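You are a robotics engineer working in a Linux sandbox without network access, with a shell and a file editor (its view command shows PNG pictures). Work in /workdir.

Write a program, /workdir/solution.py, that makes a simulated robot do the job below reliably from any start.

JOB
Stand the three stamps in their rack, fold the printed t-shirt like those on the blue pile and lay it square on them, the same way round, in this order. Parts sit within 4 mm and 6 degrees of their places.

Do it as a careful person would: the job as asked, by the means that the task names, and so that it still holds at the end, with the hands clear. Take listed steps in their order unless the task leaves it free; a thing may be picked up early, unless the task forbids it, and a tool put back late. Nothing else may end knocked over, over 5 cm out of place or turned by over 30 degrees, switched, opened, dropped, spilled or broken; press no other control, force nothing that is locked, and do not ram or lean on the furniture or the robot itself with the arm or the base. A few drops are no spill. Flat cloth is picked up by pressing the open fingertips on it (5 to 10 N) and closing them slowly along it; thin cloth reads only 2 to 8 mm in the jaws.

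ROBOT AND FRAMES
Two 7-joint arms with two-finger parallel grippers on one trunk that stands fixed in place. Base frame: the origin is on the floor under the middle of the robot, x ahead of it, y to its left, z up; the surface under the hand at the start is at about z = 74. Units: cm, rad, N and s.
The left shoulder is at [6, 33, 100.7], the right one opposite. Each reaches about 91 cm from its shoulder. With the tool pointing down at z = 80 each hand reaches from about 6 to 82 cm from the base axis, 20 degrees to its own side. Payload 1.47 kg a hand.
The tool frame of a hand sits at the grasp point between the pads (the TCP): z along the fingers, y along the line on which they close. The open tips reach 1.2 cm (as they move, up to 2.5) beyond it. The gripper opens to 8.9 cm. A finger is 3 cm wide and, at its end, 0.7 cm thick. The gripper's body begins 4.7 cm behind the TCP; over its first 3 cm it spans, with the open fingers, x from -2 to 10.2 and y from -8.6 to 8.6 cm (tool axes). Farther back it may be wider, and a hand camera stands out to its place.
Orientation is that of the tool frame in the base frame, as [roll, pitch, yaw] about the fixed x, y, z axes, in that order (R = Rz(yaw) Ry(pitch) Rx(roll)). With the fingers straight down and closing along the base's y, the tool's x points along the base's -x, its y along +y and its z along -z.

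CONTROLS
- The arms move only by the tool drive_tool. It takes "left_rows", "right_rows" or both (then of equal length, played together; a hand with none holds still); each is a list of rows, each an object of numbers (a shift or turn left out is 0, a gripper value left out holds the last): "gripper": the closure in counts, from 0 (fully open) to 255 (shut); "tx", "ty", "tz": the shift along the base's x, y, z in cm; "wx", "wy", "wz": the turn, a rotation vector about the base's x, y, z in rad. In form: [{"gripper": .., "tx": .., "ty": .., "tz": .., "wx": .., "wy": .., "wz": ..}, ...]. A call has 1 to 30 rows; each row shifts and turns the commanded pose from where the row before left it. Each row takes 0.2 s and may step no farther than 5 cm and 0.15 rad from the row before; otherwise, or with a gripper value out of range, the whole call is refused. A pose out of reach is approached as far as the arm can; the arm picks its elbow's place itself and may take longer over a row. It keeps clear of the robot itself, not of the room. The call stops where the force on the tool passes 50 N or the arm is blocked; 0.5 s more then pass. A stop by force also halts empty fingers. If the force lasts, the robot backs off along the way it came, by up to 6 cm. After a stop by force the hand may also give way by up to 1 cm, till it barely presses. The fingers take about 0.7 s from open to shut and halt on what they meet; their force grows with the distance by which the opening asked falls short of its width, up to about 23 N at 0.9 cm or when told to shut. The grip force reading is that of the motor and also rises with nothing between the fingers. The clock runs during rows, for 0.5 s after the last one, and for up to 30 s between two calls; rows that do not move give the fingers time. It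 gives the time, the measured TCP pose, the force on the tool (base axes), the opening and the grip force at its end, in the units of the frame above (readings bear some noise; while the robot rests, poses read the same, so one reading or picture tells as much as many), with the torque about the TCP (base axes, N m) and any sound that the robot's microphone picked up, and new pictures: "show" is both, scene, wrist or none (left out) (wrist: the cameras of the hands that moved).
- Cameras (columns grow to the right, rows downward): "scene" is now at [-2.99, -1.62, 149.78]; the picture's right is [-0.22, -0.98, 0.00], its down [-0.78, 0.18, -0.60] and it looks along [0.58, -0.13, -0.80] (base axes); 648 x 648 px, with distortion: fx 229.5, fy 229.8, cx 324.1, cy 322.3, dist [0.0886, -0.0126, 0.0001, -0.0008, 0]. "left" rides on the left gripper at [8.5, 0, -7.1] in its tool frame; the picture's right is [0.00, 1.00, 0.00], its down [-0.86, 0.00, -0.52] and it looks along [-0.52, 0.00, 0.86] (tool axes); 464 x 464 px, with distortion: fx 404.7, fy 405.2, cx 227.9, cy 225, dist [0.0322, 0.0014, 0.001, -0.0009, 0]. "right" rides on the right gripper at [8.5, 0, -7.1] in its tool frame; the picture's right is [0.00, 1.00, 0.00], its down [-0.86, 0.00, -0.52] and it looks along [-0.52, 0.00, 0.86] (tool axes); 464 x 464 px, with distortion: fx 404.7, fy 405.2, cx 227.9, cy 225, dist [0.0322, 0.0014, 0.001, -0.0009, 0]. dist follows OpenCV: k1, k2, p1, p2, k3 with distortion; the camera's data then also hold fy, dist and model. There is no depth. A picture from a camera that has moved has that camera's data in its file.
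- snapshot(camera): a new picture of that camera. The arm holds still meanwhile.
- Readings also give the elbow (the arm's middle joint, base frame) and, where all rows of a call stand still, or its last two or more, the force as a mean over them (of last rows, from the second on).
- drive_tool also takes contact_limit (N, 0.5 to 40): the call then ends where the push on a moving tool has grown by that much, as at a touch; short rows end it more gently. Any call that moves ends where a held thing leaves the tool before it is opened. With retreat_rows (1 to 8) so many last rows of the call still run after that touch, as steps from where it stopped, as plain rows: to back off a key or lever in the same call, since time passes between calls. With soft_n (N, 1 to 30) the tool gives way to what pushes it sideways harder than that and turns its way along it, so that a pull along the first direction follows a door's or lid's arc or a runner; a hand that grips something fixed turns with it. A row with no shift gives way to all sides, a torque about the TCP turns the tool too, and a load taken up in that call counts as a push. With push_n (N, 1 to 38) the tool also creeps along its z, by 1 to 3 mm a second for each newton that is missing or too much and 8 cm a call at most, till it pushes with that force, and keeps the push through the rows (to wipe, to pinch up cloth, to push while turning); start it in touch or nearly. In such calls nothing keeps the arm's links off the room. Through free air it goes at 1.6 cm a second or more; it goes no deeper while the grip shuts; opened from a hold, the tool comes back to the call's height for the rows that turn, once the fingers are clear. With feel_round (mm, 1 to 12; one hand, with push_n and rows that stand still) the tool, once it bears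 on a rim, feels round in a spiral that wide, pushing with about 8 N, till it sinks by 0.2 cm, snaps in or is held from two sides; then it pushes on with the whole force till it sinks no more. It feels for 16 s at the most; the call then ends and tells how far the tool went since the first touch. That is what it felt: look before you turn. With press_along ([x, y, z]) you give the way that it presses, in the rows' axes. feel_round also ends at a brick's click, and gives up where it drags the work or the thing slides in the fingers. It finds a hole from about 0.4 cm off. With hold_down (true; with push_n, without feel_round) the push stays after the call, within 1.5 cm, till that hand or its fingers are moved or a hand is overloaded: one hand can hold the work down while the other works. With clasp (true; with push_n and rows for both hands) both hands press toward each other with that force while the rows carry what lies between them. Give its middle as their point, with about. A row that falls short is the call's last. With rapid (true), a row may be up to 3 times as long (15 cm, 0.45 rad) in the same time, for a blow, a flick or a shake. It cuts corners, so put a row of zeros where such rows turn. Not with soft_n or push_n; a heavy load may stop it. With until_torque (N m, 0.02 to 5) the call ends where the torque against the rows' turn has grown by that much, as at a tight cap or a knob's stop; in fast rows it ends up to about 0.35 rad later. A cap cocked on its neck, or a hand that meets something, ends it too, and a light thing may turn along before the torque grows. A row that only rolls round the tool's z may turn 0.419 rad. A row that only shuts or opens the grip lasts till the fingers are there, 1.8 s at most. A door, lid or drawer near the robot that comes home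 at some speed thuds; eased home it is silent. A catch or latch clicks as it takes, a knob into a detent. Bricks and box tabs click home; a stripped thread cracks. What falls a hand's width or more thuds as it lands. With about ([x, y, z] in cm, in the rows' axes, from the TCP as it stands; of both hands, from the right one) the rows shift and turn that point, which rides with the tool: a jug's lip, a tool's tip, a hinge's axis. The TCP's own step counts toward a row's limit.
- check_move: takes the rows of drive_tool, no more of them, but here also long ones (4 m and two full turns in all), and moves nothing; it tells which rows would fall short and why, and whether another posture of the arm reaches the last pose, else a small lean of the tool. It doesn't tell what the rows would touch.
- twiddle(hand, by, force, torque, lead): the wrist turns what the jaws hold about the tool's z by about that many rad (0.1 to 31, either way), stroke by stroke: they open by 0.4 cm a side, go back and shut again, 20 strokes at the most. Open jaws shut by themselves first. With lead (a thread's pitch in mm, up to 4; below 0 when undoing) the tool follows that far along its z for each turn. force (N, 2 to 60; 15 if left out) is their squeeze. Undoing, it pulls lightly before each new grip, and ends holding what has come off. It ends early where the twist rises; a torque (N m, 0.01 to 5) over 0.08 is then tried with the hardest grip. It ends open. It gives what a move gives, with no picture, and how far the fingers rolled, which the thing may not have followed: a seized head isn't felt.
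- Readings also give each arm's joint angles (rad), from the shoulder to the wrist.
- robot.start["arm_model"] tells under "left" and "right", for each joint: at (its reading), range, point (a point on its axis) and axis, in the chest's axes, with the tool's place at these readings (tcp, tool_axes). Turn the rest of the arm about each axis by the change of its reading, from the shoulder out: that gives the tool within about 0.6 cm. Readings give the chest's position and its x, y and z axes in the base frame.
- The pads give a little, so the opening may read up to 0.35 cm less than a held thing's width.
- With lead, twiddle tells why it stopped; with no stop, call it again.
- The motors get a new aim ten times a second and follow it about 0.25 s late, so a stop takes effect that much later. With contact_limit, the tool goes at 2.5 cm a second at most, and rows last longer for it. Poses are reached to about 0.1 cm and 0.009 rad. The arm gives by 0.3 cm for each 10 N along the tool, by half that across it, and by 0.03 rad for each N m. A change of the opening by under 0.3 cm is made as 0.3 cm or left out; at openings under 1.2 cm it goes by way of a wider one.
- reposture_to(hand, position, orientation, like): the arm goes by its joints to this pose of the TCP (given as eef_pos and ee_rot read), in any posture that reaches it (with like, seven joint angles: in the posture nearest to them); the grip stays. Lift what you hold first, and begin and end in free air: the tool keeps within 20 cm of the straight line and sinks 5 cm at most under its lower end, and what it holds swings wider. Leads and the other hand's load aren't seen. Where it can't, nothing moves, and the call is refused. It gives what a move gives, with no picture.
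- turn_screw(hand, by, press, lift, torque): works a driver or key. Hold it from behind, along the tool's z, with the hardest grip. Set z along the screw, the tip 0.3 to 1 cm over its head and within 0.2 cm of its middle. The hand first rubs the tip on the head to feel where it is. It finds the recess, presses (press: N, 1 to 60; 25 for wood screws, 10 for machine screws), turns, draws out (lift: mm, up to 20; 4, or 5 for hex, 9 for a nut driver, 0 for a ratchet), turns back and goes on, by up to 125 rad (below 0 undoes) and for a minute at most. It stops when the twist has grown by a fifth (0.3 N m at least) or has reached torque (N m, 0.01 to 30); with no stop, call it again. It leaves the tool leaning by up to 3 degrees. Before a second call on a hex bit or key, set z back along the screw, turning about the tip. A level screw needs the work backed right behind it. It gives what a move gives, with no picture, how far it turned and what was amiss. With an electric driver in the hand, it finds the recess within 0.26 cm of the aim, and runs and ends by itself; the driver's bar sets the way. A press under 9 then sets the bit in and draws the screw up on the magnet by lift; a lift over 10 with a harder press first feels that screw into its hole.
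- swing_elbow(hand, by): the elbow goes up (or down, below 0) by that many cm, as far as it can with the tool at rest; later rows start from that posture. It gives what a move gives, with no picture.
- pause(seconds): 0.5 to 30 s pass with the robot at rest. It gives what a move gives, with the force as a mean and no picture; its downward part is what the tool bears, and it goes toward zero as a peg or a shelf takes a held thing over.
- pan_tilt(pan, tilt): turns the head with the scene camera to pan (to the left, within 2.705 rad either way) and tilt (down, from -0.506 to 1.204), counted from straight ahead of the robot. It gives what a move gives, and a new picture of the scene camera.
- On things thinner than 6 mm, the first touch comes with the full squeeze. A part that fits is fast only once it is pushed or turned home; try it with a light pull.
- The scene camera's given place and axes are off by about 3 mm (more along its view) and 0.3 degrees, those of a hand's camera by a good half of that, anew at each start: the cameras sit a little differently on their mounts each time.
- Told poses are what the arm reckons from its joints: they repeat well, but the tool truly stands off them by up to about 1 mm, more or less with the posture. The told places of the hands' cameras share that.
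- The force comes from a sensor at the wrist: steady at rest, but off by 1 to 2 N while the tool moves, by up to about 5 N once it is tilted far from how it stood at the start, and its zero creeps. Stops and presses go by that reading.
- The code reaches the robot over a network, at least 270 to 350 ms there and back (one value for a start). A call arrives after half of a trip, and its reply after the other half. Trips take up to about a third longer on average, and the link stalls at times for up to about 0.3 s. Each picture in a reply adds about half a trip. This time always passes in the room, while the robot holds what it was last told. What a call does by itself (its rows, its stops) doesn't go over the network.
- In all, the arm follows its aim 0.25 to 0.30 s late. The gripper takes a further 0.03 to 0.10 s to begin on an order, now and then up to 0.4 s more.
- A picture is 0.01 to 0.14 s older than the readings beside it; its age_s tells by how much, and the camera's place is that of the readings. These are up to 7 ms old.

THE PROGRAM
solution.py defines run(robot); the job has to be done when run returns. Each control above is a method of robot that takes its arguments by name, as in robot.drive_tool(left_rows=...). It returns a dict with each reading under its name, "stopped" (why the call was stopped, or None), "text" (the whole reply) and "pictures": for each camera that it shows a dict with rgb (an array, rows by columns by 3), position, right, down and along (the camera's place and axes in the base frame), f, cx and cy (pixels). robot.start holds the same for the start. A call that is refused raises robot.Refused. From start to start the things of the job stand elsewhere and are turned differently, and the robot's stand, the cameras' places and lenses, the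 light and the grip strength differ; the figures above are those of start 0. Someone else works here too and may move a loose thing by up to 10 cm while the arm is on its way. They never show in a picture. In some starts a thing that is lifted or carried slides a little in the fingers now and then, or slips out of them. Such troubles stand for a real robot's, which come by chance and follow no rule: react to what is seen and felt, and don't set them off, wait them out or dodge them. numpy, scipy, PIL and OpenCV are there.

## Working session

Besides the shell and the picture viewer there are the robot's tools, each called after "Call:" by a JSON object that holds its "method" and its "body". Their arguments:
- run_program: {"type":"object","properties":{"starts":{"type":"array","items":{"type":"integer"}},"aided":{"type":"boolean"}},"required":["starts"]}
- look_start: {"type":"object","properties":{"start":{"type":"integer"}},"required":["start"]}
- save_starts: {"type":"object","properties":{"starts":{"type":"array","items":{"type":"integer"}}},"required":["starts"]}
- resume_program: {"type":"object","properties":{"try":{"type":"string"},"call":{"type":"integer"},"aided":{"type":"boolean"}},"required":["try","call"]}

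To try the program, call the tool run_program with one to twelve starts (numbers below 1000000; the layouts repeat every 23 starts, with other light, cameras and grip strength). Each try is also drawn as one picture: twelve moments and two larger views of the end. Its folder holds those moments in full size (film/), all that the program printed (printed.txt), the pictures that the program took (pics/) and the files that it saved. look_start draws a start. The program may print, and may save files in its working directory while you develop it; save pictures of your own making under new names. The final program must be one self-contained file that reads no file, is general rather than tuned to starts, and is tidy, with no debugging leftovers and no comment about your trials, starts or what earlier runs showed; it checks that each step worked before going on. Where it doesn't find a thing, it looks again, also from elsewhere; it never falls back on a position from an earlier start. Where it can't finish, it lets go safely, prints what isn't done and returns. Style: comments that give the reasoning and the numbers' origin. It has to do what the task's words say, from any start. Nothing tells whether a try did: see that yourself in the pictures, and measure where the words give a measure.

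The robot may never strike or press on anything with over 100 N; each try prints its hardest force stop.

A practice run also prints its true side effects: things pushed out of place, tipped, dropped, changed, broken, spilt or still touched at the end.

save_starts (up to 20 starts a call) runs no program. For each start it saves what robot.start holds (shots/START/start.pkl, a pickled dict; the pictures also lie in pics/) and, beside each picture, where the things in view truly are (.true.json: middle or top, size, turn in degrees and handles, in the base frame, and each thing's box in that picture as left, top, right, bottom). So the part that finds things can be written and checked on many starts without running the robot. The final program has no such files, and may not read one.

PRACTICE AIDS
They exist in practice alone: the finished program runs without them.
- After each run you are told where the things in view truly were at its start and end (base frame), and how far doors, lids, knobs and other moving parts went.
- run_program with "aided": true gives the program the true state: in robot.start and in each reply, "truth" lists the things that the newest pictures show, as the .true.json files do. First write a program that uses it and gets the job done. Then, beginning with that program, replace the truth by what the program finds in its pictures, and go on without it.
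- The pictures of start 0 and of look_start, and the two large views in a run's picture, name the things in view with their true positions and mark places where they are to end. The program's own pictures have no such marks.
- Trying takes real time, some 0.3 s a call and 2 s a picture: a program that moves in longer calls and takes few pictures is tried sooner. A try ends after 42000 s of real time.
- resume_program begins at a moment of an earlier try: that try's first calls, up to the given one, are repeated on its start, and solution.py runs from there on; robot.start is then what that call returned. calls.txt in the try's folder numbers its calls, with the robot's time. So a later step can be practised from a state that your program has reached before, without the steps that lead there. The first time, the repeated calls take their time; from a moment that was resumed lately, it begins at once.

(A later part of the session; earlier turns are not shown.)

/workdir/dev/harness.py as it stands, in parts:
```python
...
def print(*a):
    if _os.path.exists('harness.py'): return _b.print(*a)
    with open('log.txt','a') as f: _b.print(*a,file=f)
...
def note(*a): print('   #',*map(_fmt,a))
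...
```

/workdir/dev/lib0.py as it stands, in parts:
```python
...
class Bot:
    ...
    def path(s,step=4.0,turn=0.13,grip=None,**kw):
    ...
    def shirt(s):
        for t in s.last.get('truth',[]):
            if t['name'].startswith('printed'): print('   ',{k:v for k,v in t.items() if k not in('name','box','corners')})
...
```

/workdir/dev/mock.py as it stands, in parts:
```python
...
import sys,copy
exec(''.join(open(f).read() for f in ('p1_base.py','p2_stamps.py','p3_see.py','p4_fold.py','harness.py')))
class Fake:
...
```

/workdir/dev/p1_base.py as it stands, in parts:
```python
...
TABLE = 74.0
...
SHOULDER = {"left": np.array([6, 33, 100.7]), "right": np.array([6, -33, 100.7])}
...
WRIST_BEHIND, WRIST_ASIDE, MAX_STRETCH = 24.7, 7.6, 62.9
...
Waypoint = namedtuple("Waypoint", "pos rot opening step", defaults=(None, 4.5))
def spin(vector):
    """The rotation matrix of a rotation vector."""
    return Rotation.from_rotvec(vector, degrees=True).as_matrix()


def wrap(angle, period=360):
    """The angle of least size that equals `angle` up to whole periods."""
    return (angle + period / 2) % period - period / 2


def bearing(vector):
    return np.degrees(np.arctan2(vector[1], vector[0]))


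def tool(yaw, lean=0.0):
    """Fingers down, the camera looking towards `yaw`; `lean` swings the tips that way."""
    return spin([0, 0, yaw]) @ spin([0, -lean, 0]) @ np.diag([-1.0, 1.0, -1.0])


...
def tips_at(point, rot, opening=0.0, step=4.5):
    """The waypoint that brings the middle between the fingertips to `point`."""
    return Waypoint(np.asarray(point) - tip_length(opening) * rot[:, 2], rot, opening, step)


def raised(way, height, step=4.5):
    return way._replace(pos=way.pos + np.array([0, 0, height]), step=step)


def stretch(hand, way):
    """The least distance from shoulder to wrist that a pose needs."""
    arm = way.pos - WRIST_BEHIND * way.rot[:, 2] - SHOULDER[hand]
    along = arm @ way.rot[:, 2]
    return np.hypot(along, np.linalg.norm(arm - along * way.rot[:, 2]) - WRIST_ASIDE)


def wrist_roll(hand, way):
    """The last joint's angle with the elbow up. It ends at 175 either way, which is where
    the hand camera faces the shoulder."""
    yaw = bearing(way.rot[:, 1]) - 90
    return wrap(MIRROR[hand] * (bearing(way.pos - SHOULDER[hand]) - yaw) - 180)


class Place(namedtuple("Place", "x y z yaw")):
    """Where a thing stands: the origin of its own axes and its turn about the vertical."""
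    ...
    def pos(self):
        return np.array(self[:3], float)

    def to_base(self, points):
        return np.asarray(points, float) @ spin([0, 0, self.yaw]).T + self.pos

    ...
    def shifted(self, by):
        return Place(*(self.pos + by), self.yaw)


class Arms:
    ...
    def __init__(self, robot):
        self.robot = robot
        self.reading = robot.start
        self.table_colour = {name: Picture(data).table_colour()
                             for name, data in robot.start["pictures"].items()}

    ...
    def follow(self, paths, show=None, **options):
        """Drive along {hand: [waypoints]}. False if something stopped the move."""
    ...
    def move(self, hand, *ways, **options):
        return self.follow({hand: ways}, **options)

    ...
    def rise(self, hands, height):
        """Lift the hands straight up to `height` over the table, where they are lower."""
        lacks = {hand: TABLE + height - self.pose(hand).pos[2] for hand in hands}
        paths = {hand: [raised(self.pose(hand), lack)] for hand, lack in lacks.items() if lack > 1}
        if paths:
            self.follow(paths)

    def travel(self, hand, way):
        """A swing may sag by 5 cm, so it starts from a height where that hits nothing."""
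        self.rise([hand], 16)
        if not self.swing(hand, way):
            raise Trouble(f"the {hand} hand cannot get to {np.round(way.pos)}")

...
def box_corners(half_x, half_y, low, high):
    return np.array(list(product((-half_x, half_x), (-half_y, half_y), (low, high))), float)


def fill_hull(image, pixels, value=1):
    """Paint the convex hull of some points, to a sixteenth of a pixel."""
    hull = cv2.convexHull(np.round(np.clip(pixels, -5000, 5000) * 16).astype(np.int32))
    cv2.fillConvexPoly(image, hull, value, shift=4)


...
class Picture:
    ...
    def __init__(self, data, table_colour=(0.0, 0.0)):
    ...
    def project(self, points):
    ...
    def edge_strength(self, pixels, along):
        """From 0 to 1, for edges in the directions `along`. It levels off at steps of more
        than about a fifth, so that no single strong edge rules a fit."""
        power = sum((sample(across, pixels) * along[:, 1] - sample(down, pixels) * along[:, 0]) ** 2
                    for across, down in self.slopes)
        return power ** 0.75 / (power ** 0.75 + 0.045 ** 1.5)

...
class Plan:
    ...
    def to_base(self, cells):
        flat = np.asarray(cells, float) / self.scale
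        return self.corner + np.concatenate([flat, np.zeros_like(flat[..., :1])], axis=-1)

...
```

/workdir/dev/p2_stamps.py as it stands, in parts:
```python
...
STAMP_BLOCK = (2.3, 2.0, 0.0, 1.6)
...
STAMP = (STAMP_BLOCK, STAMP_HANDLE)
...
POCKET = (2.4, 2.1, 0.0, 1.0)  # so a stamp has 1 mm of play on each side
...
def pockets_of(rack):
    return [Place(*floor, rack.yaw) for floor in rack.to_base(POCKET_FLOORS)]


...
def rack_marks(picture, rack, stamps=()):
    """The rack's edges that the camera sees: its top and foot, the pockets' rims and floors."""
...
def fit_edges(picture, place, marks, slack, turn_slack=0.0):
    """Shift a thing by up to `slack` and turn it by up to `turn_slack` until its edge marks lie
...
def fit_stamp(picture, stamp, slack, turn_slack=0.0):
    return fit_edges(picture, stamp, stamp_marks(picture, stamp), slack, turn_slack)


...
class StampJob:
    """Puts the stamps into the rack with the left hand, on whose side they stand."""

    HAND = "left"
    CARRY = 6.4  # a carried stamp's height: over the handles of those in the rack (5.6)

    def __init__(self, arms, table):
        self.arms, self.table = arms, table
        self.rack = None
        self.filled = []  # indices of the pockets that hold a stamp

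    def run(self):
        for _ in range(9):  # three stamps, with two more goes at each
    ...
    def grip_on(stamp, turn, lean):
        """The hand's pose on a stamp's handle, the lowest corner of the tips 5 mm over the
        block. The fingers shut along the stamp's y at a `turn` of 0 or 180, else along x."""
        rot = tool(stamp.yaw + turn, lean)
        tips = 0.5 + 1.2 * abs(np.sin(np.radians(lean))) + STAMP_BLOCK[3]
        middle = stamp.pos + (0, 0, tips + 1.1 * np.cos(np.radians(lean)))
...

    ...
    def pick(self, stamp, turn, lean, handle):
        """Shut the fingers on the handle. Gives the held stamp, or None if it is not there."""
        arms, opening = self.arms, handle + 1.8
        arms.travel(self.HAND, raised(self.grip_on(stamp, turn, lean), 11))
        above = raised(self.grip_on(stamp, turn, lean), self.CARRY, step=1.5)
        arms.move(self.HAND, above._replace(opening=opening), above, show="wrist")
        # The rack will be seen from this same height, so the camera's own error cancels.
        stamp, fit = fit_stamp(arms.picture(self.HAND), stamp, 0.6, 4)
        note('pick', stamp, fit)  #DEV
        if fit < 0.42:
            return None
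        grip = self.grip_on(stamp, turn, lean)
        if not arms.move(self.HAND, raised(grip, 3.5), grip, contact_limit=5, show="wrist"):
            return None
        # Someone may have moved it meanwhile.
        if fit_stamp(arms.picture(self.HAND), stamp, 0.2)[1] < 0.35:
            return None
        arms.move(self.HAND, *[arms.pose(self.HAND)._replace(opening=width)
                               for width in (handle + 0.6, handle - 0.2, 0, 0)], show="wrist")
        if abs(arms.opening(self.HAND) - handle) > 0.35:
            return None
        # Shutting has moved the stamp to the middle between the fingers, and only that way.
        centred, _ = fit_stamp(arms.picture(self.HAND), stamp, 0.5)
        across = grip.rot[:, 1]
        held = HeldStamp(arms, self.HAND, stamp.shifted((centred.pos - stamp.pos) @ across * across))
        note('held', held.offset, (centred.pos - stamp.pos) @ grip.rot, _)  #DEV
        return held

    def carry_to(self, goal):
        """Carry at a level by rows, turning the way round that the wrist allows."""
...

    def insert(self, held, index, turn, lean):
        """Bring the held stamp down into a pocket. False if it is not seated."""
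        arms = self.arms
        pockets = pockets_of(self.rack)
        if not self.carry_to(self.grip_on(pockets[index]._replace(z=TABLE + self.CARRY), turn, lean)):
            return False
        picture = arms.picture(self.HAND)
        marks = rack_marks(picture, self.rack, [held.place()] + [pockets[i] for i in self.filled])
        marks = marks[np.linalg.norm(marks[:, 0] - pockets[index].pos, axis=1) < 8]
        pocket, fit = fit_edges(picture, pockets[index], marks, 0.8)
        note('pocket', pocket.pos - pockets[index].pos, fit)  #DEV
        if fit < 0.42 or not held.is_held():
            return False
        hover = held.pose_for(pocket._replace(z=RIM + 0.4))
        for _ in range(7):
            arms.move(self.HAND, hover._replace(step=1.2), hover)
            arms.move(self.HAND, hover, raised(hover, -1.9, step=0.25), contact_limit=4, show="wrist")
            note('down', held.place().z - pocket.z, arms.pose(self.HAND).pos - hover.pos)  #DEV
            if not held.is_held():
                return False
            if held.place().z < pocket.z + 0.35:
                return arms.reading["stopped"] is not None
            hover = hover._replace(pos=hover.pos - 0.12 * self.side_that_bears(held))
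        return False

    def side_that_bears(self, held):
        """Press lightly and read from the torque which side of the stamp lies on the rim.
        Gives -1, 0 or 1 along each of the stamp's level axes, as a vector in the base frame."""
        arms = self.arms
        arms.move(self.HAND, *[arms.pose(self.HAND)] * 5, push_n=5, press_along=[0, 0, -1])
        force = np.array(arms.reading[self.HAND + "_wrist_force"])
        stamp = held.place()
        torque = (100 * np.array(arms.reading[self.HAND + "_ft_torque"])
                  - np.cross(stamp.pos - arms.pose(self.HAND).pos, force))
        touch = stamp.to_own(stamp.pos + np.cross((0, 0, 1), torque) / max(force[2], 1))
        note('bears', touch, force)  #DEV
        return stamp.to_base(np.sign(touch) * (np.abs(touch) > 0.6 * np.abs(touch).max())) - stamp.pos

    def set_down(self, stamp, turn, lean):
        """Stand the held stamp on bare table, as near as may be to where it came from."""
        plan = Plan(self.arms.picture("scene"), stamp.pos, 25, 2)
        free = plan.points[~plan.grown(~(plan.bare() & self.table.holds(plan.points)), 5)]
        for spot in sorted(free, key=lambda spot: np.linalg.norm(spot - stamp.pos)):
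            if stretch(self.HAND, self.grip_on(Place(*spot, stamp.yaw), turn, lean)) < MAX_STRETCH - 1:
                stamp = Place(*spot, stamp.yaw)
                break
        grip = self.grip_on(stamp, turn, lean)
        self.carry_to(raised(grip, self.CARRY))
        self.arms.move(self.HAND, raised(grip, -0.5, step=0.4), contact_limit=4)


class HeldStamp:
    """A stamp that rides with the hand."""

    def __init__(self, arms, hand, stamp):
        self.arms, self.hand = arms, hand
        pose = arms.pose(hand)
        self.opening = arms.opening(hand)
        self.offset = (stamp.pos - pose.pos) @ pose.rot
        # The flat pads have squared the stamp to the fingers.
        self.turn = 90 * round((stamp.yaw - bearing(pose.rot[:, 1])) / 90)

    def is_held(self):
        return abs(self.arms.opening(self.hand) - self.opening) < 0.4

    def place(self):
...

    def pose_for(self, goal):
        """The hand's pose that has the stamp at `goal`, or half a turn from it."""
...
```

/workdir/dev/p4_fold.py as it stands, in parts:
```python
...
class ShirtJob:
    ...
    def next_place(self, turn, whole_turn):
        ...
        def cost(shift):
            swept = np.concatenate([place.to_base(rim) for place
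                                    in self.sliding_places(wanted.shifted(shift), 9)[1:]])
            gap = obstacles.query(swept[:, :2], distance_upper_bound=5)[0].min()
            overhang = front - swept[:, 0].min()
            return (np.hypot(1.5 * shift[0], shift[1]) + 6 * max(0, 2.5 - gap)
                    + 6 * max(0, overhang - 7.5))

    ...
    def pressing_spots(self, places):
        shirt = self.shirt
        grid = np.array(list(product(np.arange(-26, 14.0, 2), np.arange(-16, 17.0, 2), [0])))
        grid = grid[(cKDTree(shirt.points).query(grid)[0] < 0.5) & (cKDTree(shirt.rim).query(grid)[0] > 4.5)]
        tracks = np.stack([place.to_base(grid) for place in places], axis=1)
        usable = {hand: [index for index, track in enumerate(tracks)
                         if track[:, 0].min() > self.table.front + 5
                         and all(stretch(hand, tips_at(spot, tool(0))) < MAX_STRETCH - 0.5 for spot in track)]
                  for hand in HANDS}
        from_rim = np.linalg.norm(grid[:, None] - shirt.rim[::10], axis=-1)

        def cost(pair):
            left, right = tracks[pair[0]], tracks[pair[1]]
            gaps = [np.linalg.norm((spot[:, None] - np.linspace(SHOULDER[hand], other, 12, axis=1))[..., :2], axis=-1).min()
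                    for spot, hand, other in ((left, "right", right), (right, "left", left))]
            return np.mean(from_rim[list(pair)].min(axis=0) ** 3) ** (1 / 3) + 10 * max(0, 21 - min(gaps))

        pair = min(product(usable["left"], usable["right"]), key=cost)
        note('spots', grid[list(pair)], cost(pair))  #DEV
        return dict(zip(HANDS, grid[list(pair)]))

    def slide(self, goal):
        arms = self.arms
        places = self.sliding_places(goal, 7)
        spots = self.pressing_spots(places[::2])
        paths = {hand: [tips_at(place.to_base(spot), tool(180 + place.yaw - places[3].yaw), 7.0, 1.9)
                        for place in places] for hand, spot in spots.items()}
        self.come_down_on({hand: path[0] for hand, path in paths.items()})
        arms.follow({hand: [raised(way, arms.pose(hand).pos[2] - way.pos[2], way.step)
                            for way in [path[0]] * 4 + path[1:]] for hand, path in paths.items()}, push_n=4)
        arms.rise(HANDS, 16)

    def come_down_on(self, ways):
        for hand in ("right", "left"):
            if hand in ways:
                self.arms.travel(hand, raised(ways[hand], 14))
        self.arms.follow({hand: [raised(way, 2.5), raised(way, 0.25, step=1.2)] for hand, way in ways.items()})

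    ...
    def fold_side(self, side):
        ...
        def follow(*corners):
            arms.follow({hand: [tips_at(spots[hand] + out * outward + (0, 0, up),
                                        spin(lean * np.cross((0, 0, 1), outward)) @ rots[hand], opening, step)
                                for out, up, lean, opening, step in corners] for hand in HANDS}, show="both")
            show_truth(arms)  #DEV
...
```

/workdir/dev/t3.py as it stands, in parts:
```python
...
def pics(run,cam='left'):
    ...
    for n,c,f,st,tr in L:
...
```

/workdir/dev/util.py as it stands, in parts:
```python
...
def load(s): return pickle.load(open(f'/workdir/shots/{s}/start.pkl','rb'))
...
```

View /workdir/dev/a.png

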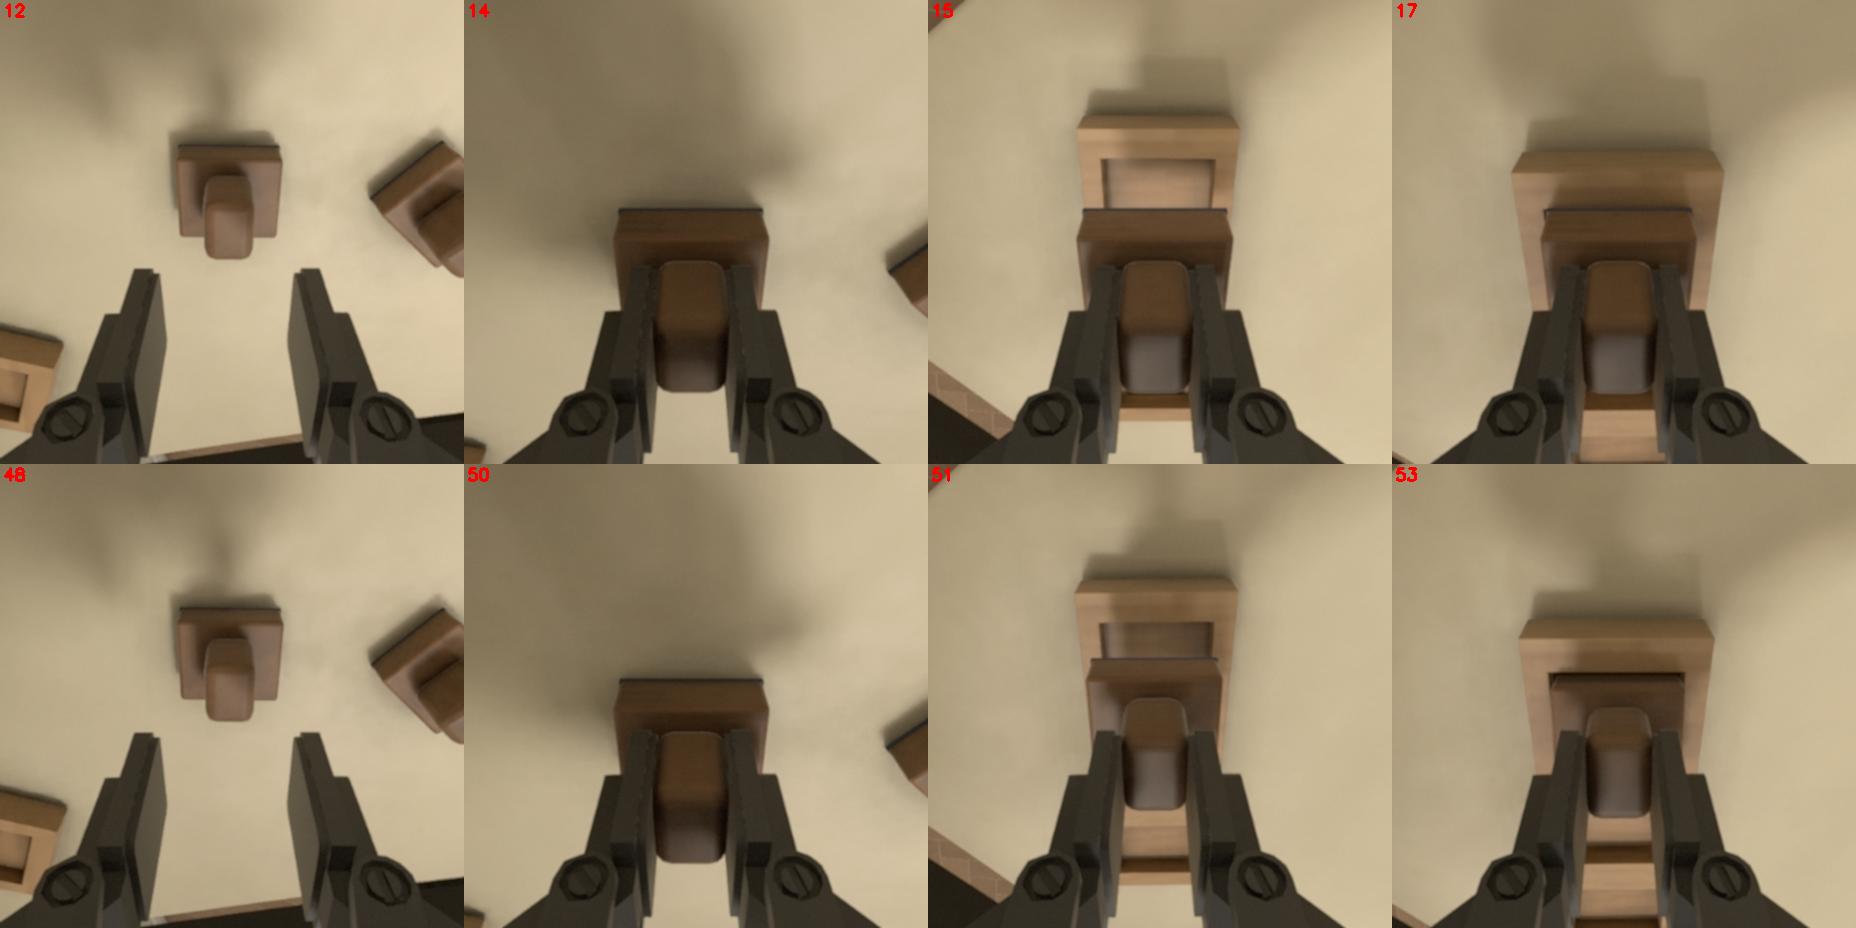

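```bash
cd /workdir/dev && grep -h -o -E "(drag|felt|feel)[^|]{0,120}" ../runs/00[2-7]*/log.txt ../runs/00[2-7]*/printed.txt | sort | uniq -c | head; cat > t8.py <<'EOF'
from t3 import *
import os
rows=[]
for R in sorted(glob.glob('../runs/008_*')):
    run=os.path.basename(R); L=list(pics(run)); out=[]
    for i,(n,P,pose,st,tr) in enumerate(L):
        if abs(pose.pos[2]-84.9)>0.4 or pose.rot[2,2]>-0.99: continue
        S=[Place(*t['centre'][:2],t['centre'][2]-2.3,t['yaw']) for t in tr if t['name']=='carved stamp']
        if st['left_gripper_force']<10:
            h=min(S,key=lambda s:np.linalg.norm(s.pos-pose.pos)); s,g=fit_stamp(P,h,0.5,3)
            turn=round(wrap(bearing(pose.rot[:,1])-90-h.yaw,180)/90)%2
            es=(s.pos-h.pos)@pose.rot; ey=wrap(s.yaw-h.yaw)
        else:
            t=[t for t in tr if t['name']=='stamp rack'][0]; rack=Place(*t['centre'][:2],74,t['yaw'])
            m=rack_marks(P,rack,S); m=m[np.linalg.norm(m[:,0,:2]-pose.pos[:2],axis=1)<8]
            r,f=fit_edges(P,rack,m,0.5); er=(r.pos-rack.pos)@pose.rot
            rows.append([turn,*es[:2],*er[:2]]); out.append(f"{turn}:{(es-er)[:2].round(2)}")
    print(run,*out)
rows=np.array(rows)
for t in (0,1):
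    r=rows[rows[:,0]==t]; d=r[:,1:3]-r[:,3:5]; print(t,len(r),r[:,1:].mean(0).round(3),d.mean(0).round(3),d.std(0).round(3))
EOF
python3 t8.py; for s in 2 3 4 6 7 10 13 14; do echo $s $(grep -E '# (down|grip)' ../runs/008_start$s/log.txt | awk '{print $2=="grip"? "|g"$4"/"$6 : $3}'); done
```

```text
      1 dragged l:[62.51, 0.51, 76.09] F[-1.2, -0.9, 4.5] w7.04 g1.2 r:[59.67, -29.19, 76.12] F[0.4, -0.2, 3.0] w7.04 g0.6 
      1 dragged l:[64.01, 2.87, 76.09] F[-1.5, -1.0, 4.3] w7.04 g1.2 r:[57.15, -23.06, 76.06] F[1.0, -0.7, 5.1] w7.04 g2.0 
      1 dragged l:[64.04, -0.05, 75.97] F[-1.5, 0.6, 4.3] w7.04 g0.5 r:[43.98, -23.05, 76.08] F[0.8, -0.8, 3.8] w7.04 g0.7 
      1 feel l:[54.6, 19.25, 79.73] F[-0.1, 0.0, 0.8] w2.81 g27.9 stopped in row 3 (left hand): it sank and bears again, or is held 
      1 feel l:[60.69, 19.82, 79.76] F[-0.2, -0.1, -0.1] w2.0 g28.4 stopped in row 3 (left hand): it sank and bears again, or is hel
      1 feel l:[67.06, 20.22, 80.59] F[-5.2, 1.5, 7.7] w2.81 g27.8 
008_start1 1:[-0.08  0.03] 1:[-0.2   0.11] 1:[0.01 0.04] 1:[-0.08  0.07] 1:[-0.06  0.01] 1:[-0.18  0.12] 1:[-0.1   0.13]
008_start10 1:[0.12 0.01] 1:[0.   0.08] 1:[-0.08  0.13]
008_start13 1:[-0.02  0.03] 1:[-0.04 -0.03]
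008_start14 1:[0.04 0.18] 1:[-0.13 -0.07] 0:[0.19 0.13]
008_start17 0:[ 0.09 -0.02] 0:[-0.11 -0.03] 0:[-0.19 -0.03] 0:[ 0.09 -0.08] 0:[ 0.06 -0.03] 0:[-0.11 -0.02] 0:[-0.02 -0.09]
008_start2 0:[ 0.12 -0.05] 0:[0.1 0. ]
008_start3 1:[-0.03 -0.07] 0:[0.04 0.12] 0:[ 0.05 -0.01]
008_start4 0:[0.06 0.09] 0:[0.15 0.08] 0:[ 0.08 -0.03]
008_start6 1:[ 0.01 -0.08] 0:[0.02 0.08]
008_start7 1:[-0.12  0.03] 1:[-0.12  0.06] 1:[0.02 0.11]
008_start8 1:[ 0.05 -0.14] 1:[ 0.02 -0.07] 1:[-0.03 -0.01] 1:[-0.08  0.16] 1:[0.08 0.04]
008_start9 1:[0.09 0.04] 0:[0.05 0.15] 1:[-0.17 -0.08]
0 17 [0.073 0.156 0.033 0.14 ] [0.04  0.016] [0.096 0.073]
1 26 [-0.079  0.121 -0.038  0.089] [-0.041  0.032] [0.083 0.082]
2 |g0.0/-12.0 1.0 -0.01 |g180.0/0.0 -0.01 |g180.0/0.0 0.01
3 |g90.0/0.0 0.93 -0.01 |g0.0/0.0 -0.04 |g0.0/0.0 -0.06
4 |g0.0/0.0 -0.02 |g0.0/0.0 0.01 |g180.0/0.0 0.01
6 |g90.0/-12.0 0.01 |g90.0/0.0 -0.01 |g0.0/0.0 0.03
7 |g90.0/0.0 0.04 |g270.0/0.0 0.99 -0.02 |g90.0/0.0 1.03 0.01
10 |g90.0/0.0 0.02 |g270.0/0.0 1.01 0.0 |g90.0/0.0 1.01 0.01
13 |g90.0/-12.0 -0.01 |g90.0/0.0 0.01 |g90.0/0.0 0.01
14 |g90.0/0.0 0.0 |g90.0/0.0 1.02 -0.0 |g0.0/0.0 1.0 0.01grep: ../runs/00[2-7]*/log.txt: No such file or directory
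```

```bash
cd /workdir/dev && cat > t9.py <<'EOF'
from t3 import *
import os
for R in sorted(glob.glob('../runs/008_*')):
    run=os.path.basename(R); L=list(pics(run)); out=[]; ref=None
    for i,(n,P,pose,st,tr) in enumerate(L):
        if st['left_gripper_force']<10: ref=None; continue
        S=[Place(*t['centre'][:2],t['centre'][2]-2.3,t['yaw']) for t in tr if t['name']=='carved stamp']
        h=min(S,key=lambda s:np.linalg.norm(s.pos-pose.pos))
        if ref is None:
            s,g=fit_stamp(P,h,0.5); ref=(s.pos-pose.pos)@pose.rot; turn=h.yaw-bearing(pose.rot[:,1]); t0=(h.pos-pose.pos)@pose.rot; out.append(f'| {g:.2f}'); k=0; continue
        k+=1
        if k>2: continue
        e=Place(*(pose.pos+pose.rot@ref),bearing(pose.rot[:,1])+turn)
        s,g=fit_stamp(P,e,0.5); g0=fit_stamp(P,e,0.03)[1]
        out.append(f"{np.linalg.norm(s.pos-e.pos):.2f},{g:.2f},{g0:.2f}"+(' SLID' if np.linalg.norm((h.pos-pose.pos)@pose.rot-t0)>.3 else ''))
    print(run,*out)
EOF
python3 t9.py
```

```text
008_start1 | 0.54 0.13,0.48,0.47 0.08,0.47,0.47 | 0.52 0.30,0.31,0.21 SLID 0.36,0.46,0.36 SLID | 0.54 0.14,0.48,0.48 0.07,0.48,0.48 | 0.51 0.02,0.53,0.53 0.49,0.54,0.27 | 0.50 0.11,0.56,0.56 0.11,0.51,0.48
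008_start10 | 0.51 0.11,0.48,0.48 0.52,0.57,0.24 | 0.63 0.18,0.57,0.58 0.05,0.59,0.59 | 0.56 0.21,0.56,0.47 0.24,0.54,0.46
008_start13 | 0.53 0.06,0.58,0.58 0.28,0.49,0.43 | 0.53 0.04,0.54,0.54 0.45,0.55,0.27 | 0.60 0.13,0.58,0.49 0.29,0.49,0.31
008_start14 | 0.55 0.14,0.57,0.57 0.39,0.63,0.36 | 0.57 0.15,0.59,0.57 0.23,0.66,0.64 | 0.49 0.02,0.52,0.52 0.10,0.49,0.49
008_start17 | 0.55 0.03,0.53,0.53 0.09,0.53,0.53 | 0.52 0.32,0.49,0.22 SLID 0.14,0.46,0.38 SLID | 0.51 0.05,0.55,0.55 0.08,0.49,0.49 | 0.53 0.16,0.52,0.51 0.32,0.54,0.39 | 0.54 0.03,0.54,0.54 0.43,0.56,0.32
008_start2 | 0.52 0.05,0.54,0.54 0.25,0.56,0.53 | 0.53 0.06,0.52,0.52 0.42,0.44,0.28 | 0.55 0.04,0.55,0.55 0.32,0.46,0.30
008_start3 | 0.55 0.19,0.59,0.51 0.06,0.56,0.56 | 0.45 0.03,0.48,0.48 0.44,0.57,0.32 | 0.52 0.12,0.49,0.48 0.45,0.52,0.42
008_start4 | 0.58 0.12,0.57,0.52 0.30,0.48,0.34 | 0.55 0.04,0.51,0.51 0.56,0.48,0.33 | 0.55 0.04,0.52,0.52 0.45,0.44,0.37
008_start6 | 0.56 0.04,0.58,0.58 0.21,0.50,0.32 | 0.60 0.04,0.54,0.54 0.49,0.56,0.28 | 0.52 0.03,0.51,0.51 0.27,0.48,0.30
008_start7 | 0.50 0.02,0.52,0.52 0.46,0.48,0.24 | 0.62 0.14,0.55,0.54 0.08,0.54,0.54 | 0.53 0.14,0.54,0.54 0.14,0.51,0.50
008_start8 | 0.56 0.14,0.59,0.55 0.04,0.53,0.53 | 0.54 0.13,0.56,0.52 0.23,0.56,0.42 | 0.61 0.02,0.64,0.64 0.10,0.58,0.58 | 0.58 0.03,0.62,0.62 0.05,0.56,0.56
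008_start9 | 0.53 0.17,0.58,0.54 0.12,0.54,0.54 | 0.55 0.02,0.53,0.53 0.03,0.54,0.54 | 0.57 0.25,0.61,0.54 0.16,0.55,0.55
```

```bash
cd /workdir/dev && cat > t9.py <<'EOF'
from t3 import *
import os
def level_edges(P,pix): return P.edge_strength(pix,np.array([[1.0,0]]))
for R in sorted(glob.glob('../runs/008_*')):
    run=os.path.basename(R); L=list(pics(run)); out=[]; ref=None
    for i,(n,P,pose,st,tr) in enumerate(L):
        if st['left_gripper_force']<10: ref=None; continue
        S=[Place(*t['centre'][:2],t['centre'][2]-2.3,t['yaw']) for t in tr if t['name']=='carved stamp']
        h=min(S,key=lambda s:np.linalg.norm(s.pos-pose.pos))
        if ref is None:
            s,g=fit_stamp(P,h,0.5); m=np.zeros(P.light.shape,np.uint8)
            for b in STAMP: fill_hull(m,P.project(s.to_base(box_corners(*b))))
            m=ndimage.binary_dilation(m,iterations=3)&ndimage.binary_erosion(P.clear>0,iterations=4)
            pix=np.argwhere(m)[:,::-1].astype(float); ref=level_edges(P,pix)
            t0=(h.pos-pose.pos)@pose.rot; out.append(f'|'); k=0; continue
        k+=1
        if k>2: continue
        c=[np.corrcoef(ref,level_edges(P,pix+(0,d)))[0,1] for d in range(-40,41)]
        out.append(f"{np.argmax(c)-40},{max(c):.2f}"+(f' SLID {c[40]:.2f}' if np.linalg.norm((h.pos-pose.pos)@pose.rot-t0)>.3 else ''))
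    print(run,*out)
EOF
python3 t9.py
```

```text
008_start1 | 0,0.82 0,0.78 | -21,0.25 SLID 0.16 -6,0.49 SLID 0.35 | 0,0.82 0,0.78 | 0,0.88 12,0.51 | 0,0.81 0,0.82
008_start10 | 0,0.83 8,0.48 | 0,0.80 0,0.74 | 0,0.85 0,0.82
008_start13 | 0,0.83 6,0.44 | 0,0.88 11,0.47 | 0,0.84 7,0.39
008_start14 | 0,0.42 11,0.30 | 0,0.61 0,0.40 | 0,0.49 -1,0.47
008_start17 | 0,0.73 0,0.64 | -12,0.51 SLID -0.13 -16,0.24 SLID 0.07 | 0,0.80 0,0.79 | 0,0.81 0,0.48 | 0,0.77 0,0.44
008_start2 | 0,0.85 0,0.78 | 0,0.84 0,0.44 | 0,0.87 0,0.38
008_start3 | 0,0.58 0,0.53 | 0,0.63 0,0.33 | 0,0.65 5,0.32
008_start4 | 0,0.66 0,0.29 | 0,0.69 0,0.32 | 0,0.67 0,0.34
008_start6 | 0,0.76 7,0.29 | 0,0.79 13,0.31 | 0,0.73 0,0.43
008_start7 | 0,0.74 13,0.43 | 0,0.74 0,0.61 | 0,0.76 0,0.73
008_start8 | 0,0.66 0,0.64 | 0,0.79 10,0.39 | 0,0.70 0,0.70 | 0,0.70 0,0.70
008_start9 | 0,0.71 0,0.73 | 0,0.77 0,0.74 | 0,0.74 0,0.71
```

```bash
cd /workdir/dev && python3 - <<'EOF'
s=open('p2_stamps.py').read()
a=s.index("    def insert(self"); b=s.index("    def set_down(self")
s=s[:a]+'''    def insert(self, held, index, turn, lean):
        """Bring the held stamp down into a pocket. False if it is not seated."""
        arms = self.arms
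        # Of the four corners to lead with, first those that the arm reaches best.
        corners = sorted(product((-1, 1), (-1, 1), [0]), key=lambda corner: stretch(
            self.HAND, self.way_in(self.grip_on(pockets_of(self.rack)[index], turn, lean),
                                   pockets_of(self.rack)[index], corner)[0]))
        for corner in corners[:2]:
            pockets = pockets_of(self.rack)
            above = self.grip_on(pockets[index]._replace(z=TABLE + self.CARRY), turn, lean)
            arrived = self.carry_to(above)
            picture = arms.picture(self.HAND)
            if not arrived or not held.is_held() or held.has_slid(picture):
                return False
            marks = rack_marks(picture, self.rack, [held.place()] + [pockets[i] for i in self.filled])
            marks = marks[np.linalg.norm(marks[:, 0] - pockets[index].pos, axis=1) < 8]
            pocket, fit = fit_edges(picture, pockets[index], marks, 0.8)
            note('pocket', pocket.pos - pockets[index].pos, fit)  #DEV
            if fit < 0.42:
                return False
            arms.move(self.HAND, *self.way_in(held.pose_for(pocket), pocket, corner), contact_limit=6, show="wrist")
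            note('down', held.place().z - pocket.z, corner)  #DEV
            if not held.is_held():
                return False
            if arms.reading["stopped"] and held.place().z < pocket.z + 0.35:
                return True
        return False

    @staticmethod
    def way_in(seated, pocket, corner):
        """The hand's path to its pose `seated`. The play is no more than the arm's own error,
        so the stamp goes in corner first: tilted, it dips that corner in well clear of the
        walls, slides it into the pocket's corner, comes upright about it and sinks."""
        pivot = pocket.to_base(np.multiply(corner, STAMP_BLOCK[:3]))
        axis = np.cross((0, 0, 1), spin([0, 0, pocket.yaw]) @ corner)

        def way(slope, from_walls, depth, step):
            turn = spin(slope * axis)
            target = pocket.to_base(np.multiply(corner, np.subtract(POCKET[:3], from_walls))
                                    + (0, 0, POCKET[3] - depth))
            return Waypoint(target + turn @ (seated.pos - pivot), turn @ seated.rot, step=step)

        # With a slope of 9 degrees and that corner 3.5 mm deep, the other corners stay 2.5 mm
        # over the rim. Each waypoint comes twice, as the arm would cut the corners otherwise.
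        ways = (way(9, 0.55, -0.5, 1.5), way(9, 0.55, 0.35, 0.4), way(9, -0.05, 0.35, 0.3),
                way(0, -0.03, 0.35, 0.25), way(0, 0.02, 1.4, 0.25))
        return [way for way in ways for _ in range(2)]

'''+s[b:]
s=s.replace("CARRY = 6.4  # a carried stamp's height: over the handles of those in the rack (5.6)","CARRY = 7.6  # a carried stamp's height: 2 cm over the handles of those in the rack")
s=s.replace('''        centred, _ = fit_stamp(arms.picture(self.HAND), stamp, 0.5)
        across = grip.rot[:, 1]
        held = HeldStamp(arms, self.HAND, stamp.shifted((centred.pos - stamp.pos) @ across * across))''','''        picture, across = arms.picture(self.HAND), grip.rot[:, 1]
        centred, _ = fit_stamp(picture, stamp, 0.5)
        held = HeldStamp(arms, self.HAND, picture,
                         stamp.shifted((centred.pos - stamp.pos) @ across * across))''')
s=s.replace("def __init__(self, arms, hand, stamp):","def __init__(self, arms, hand, picture, stamp):")
s=s.replace('''
    def is_held(self):''','''        shape = np.zeros(picture.light.shape, np.uint8)
        for box in STAMP:
            fill_hull(shape, picture.project(stamp.to_base(box_corners(*box))))
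        shape = (ndimage.binary_dilation(shape, iterations=3)
                 & ndimage.binary_erosion(picture.clear, iterations=4))
        self.pixels = np.argwhere(shape)[:, ::-1].astype(float)
        self.edges = self.level_edges(picture, 0)

    def level_edges(self, picture, rows):
        return picture.edge_strength(self.pixels + (0, rows), np.array([[1.0, 0.0]]))

    def has_slid(self, picture):
        """The camera rides with the stamp, so its edges must stay put; 2 pixels are 1 mm."""
        shift = max(range(-50, 51), key=lambda rows:
                    np.corrcoef(self.edges, self.level_edges(picture, rows))[0, 1])
        note('slid', shift)  #DEV
        return abs(shift) > 2

    def is_held(self):''')
s=s.replace("raised(self.grip_on(stamp, turn, lean), 11)","raised(self.grip_on(stamp, turn, lean), 11.5)")
s=s.replace("arms.travel(self.HAND, raised(self.grip_on(stamp, turn, lean), 11.5))","arms.travel(self.HAND, drawn_in(self.HAND, raised(self.grip_on(stamp, turn, lean), 11)))")
open('p2_stamps.py','w').write(s)

s=open('p1_base.py').read()
s=s.replace('''def wrist_roll(''','''def drawn_in(hand, way):
    """A waypoint in free air, moved level towards the shoulder until it is in easy reach."""
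    inward = (SHOULDER[hand] - way.pos) * (1, 1, 0)
    excess = max(0.0, stretch(hand, way) - MAX_STRETCH + 1)
    return way._replace(pos=way.pos + 1.2 * excess * inward / np.linalg.norm(inward))


def wrist_roll(''',1)
s=s.replace('''        paths = {hand: [raised(self.pose(hand), lack)] for hand, lack in lacks.items() if lack > 1}''','''        paths = {hand: [raised(self.pose(hand), min(lack, 5)),
                        drawn_in(hand, raised(self.pose(hand), lack))]
                 for hand, lack in lacks.items() if lack > 1}''')
s=s.replace("Lift the hands straight up to","Lift the hands to")
open('p1_base.py','w').write(s)

s=open('p4_fold.py').read()
s=s.replace("self.arms.travel(hand, raised(ways[hand], 14))","self.arms.travel(hand, drawn_in(hand, raised(ways[hand], 12)))")
s=s.replace("(cKDTree(shirt.rim).query(grid)[0] > 4.5)","(cKDTree(shirt.rim).query(grid)[0] > 3.9)").replace("), 7.0, 1.9)","), 6.0, 1.9)")
s=s.replace("np.arange(-26, 14.0, 2), np.arange(-16, 17.0, 2)","np.arange(-23.2, 14.0, 2.4), np.arange(-12, 13.0, 2.4)")
s=s.replace("< MAX_STRETCH - 0.5 for spot","< MAX_STRETCH for spot")
s=s.replace('''            return (np.hypot(1.5 * shift[0], shift[1]) + 6 * max(0, 2.5 - gap)
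                    + 6 * max(0, overhang - 7.5))''','''            far_hem = tips_at(final.shifted(shift).to_base((-25, 7, 0)), tool(0))
            return (np.hypot(1.5 * shift[0], shift[1]) + 6 * max(0, 2.5 - gap)
                    + 6 * max(0, overhang - 7.5) + 8 * max(0, stretch("left", far_hem) - MAX_STRETCH + 2))''')
s=s.replace('''            arms.follow({hand: [tips_at(spots[hand] + out * outward + (0, 0, up),
                                        spin(lean * np.cross((0, 0, 1), outward)) @ rots[hand], opening, step)
''','''            arms.follow({hand: [(drawn_in if opening and up > 10 else lambda h, w: w)(hand, tips_at(spots[hand] + out * outward + (0, 0, up),
                                        spin(lean * np.cross((0, 0, 1), outward)) @ rots[hand], opening, step))
''')
open('p4_fold.py','w').write(s)
EOF
time python3 mock.py 0 13 14 1 11 8 2 3 5 7 9 10 2>&1 | cut -c1-150; python3 -c "
from util import *
for n in range(23): print(n,load(n)['left_eef_pos'][0],end='; ')"
```

```text
start 0
   # next place [63.29, -19.54, 74.4, -45.0] [0.0, -6.0, 0.0] 13.85
   # spots [[-13.6, 12.0, 0.0], [10.4, -7.2, 0.0]] 17.11
   # next place [59.8, -17.0, 74.4, -90.0] [0.0, 0.0, 0.0] 14.78
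   # spots [[-20.8, 7.2, 0.0], [5.6, 4.8, 0.0]] 16.78
start 13
   # next place [63.39, -24.54, 74.4, -45.0] [0.0, 0.0, 0.0] 0.0
   # spots [[-13.6, 12.0, 0.0], [5.6, -12.0, 0.0]] 17.79
   # next place [60.0, -17.0, 74.4, -90.0] [-1.0, -8.0, 0.0] 8.14
   # spots [[-23.2, 7.2, 0.0], [5.6, 4.8, 0.0]] 16.82
   !! left [68.4 -0.1 81.1] 63.2 -62
start 14
   # next place [68.54, -24.54, 74.4, -45.0] [0.0, 0.0, 0.0] 0.0
   # spots [[-20.8, 12.0, 0.0], [0.8, -12.0, 0.0]] 19.92
   # next place [60.3, -17.0, 74.4, -90.0] [0.0, 0.0, 0.0] 0.0
   # spots [[-20.8, 7.2, 0.0], [5.6, 4.8, 0.0]] 16.78
start 1
   # next place [58.29, -17.04, 74.4, -45.0] [0.0, 0.0, 0.0] 0.0
   # spots [[-13.6, 12.0, 0.0], [10.4, -4.8, 0.0]] 16.98
   # next place [54.8, -17.0, 74.4, -90.0] [0.0, 0.0, 0.0] 0.0
   # spots [[-20.8, 7.2, 0.0], [5.6, 4.8, 0.0]] 16.78
start 11
   # next place [69.29, -24.54, 74.4, -45.0] [0.0, 0.0, 0.0] 0.0
   # spots [[-20.8, 12.0, 0.0], [0.8, -12.0, 0.0]] 19.92
   # next place [61.8, -17.0, 74.4, -90.0] [0.0, 0.0, 0.0] 0.0
   # spots [[-20.8, 7.2, 0.0], [5.6, 2.4, 0.0]] 16.8
start 8
   # next place [58.54, -19.54, 74.4, -45.0] [0.0, 2.0, 0.0] 2.0
   # spots [[-13.6, 12.0, 0.0], [10.4, -7.2, 0.0]] 17.11
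   # next place [55.3, -17.0, 74.4, -90.0] [0.0, 0.0, 0.0] 0.0
   # spots [[-20.8, 7.2, 0.0], [5.6, 4.8, 0.0]] 16.78
start 2
   # next place [65.89, -17.04, 74.4, -45.0] [1.0, 7.0, 0.0] 7.16
   # spots [[-13.6, 12.0, 0.0], [5.6, -7.2, 0.0]] 17.29
   # next place [60.0, -17.0, 74.4, -90.0] [0.0, -1.0, 0.0] 1.0
   # spots [[-20.8, 7.2, 0.0], [5.6, 2.4, 0.0]] 16.8
start 3
   # next place [65.89, -17.04, 74.4, -45.0] [0.0, 0.0, 0.0] 0.0
   # spots [[-13.6, 12.0, 0.0], [5.6, -7.2, 0.0]] 17.29
   # next place [60.0, -17.0, 74.4, -90.0] [-1.0, -7.0, 0.0] 8.5
   # spots [[-20.8, 7.2, 0.0], [5.6, 4.8, 0.0]] 16.78
start 5
   # next place [65.89, -14.54, 74.4, -45.0] [1.0, 8.0, 0.0] 8.46
   # spots [[-16.0, 12.0, 0.0], [3.2, -4.8, 0.0]] 17.52
   # next place [60.0, -17.0, 74.4, -90.0] [0.0, 2.0, 0.0] 2.0
   # spots [[-20.8, 7.2, 0.0], [3.2, 2.4, 0.0]] 16.97
start 7
   # next place [63.29, -24.54, 74.4, -45.0] [0.0, 0.0, 0.0] 0.0
   # spots [[-13.6, 12.0, 0.0], [5.6, -12.0, 0.0]] 17.79
   # next place [59.8, -17.0, 74.4, -90.0] [0.0, -6.0, 0.0] 6.0
   # spots [[-20.8, 7.2, 0.0], [5.6, 4.8, 0.0]] 16.78
start 9
   # next place [65.89, -19.54, 74.4, -45.0] [0.0, 0.0, 0.0] 0.0
   # spots [[-11.2, 12.0, 0.0], [5.6, -9.6, 0.0]] 17.47
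   # next place [60.0, -17.0, 74.4, -90.0] [0.0, 0.0, 0.0] 0.0
   # spots [[-20.8, 7.2, 0.0], [5.6, 4.8, 0.0]] 16.78
start 10
   # next place [63.04, -17.04, 74.4, -45.0] [0.0, 0.0, 0.0] 0.0
   # spots [[-13.6, 12.0, 0.0], [10.4, -4.8, 0.0]] 16.98
   # next place [59.3, -17.0, 74.4, -90.0] [0.0, 0.0, 0.0] 0.0
   # spots [[-20.8, 7.2, 0.0], [5.6, 4.8, 0.0]] 16.78
0 43.52; 1 49.49; 2 37.87; 3 38.39; 4 41.78; 5 48.23; 6 40.93; 7 38.34; 8 38.06; 9 38.92; 10 43.95; 11 56.43; 12 44.73; 13 43.8; 14 43.85; 15 45.48; 16 40.04; 17 39.12; 18 36.74; 19 44.02; 20 47.98; 21 41.05; 22 38.94; 
real	0m13.191s
user	0m13.263s
sys	0m0.124s
```

```bash
cd /workdir/dev && sed -i '1c VAR={43.52:(3.5,40,8.5,45),43.8:(2.5,0,5,45),43.85:(3.5,0,6.5,20),49.49:(2.5,40,3.5,45),56.43:(4.5,30,8.5,55),38.06:(1.8,20,5,0),37.87:(2.5,20,2.5,30),38.39:(3.5,20,5,30),48.23:(1.8,40,6.5,45),38.34:(2.5,30,8.5,0),38.92:(3.0,50,3.5,0),43.95:(3.0,30,5,55)}' e5.py && cat p1_base.py p2_stamps.py p3_see.py p4_fold.py harness.py e5.py > ../solution.py && python3 -c "import ast;ast.parse(open('../solution.py').read())"; python3 -m pyflakes ../solution.py 2>&1 | head
```

```text
python3.13: No module named pyflakes
```

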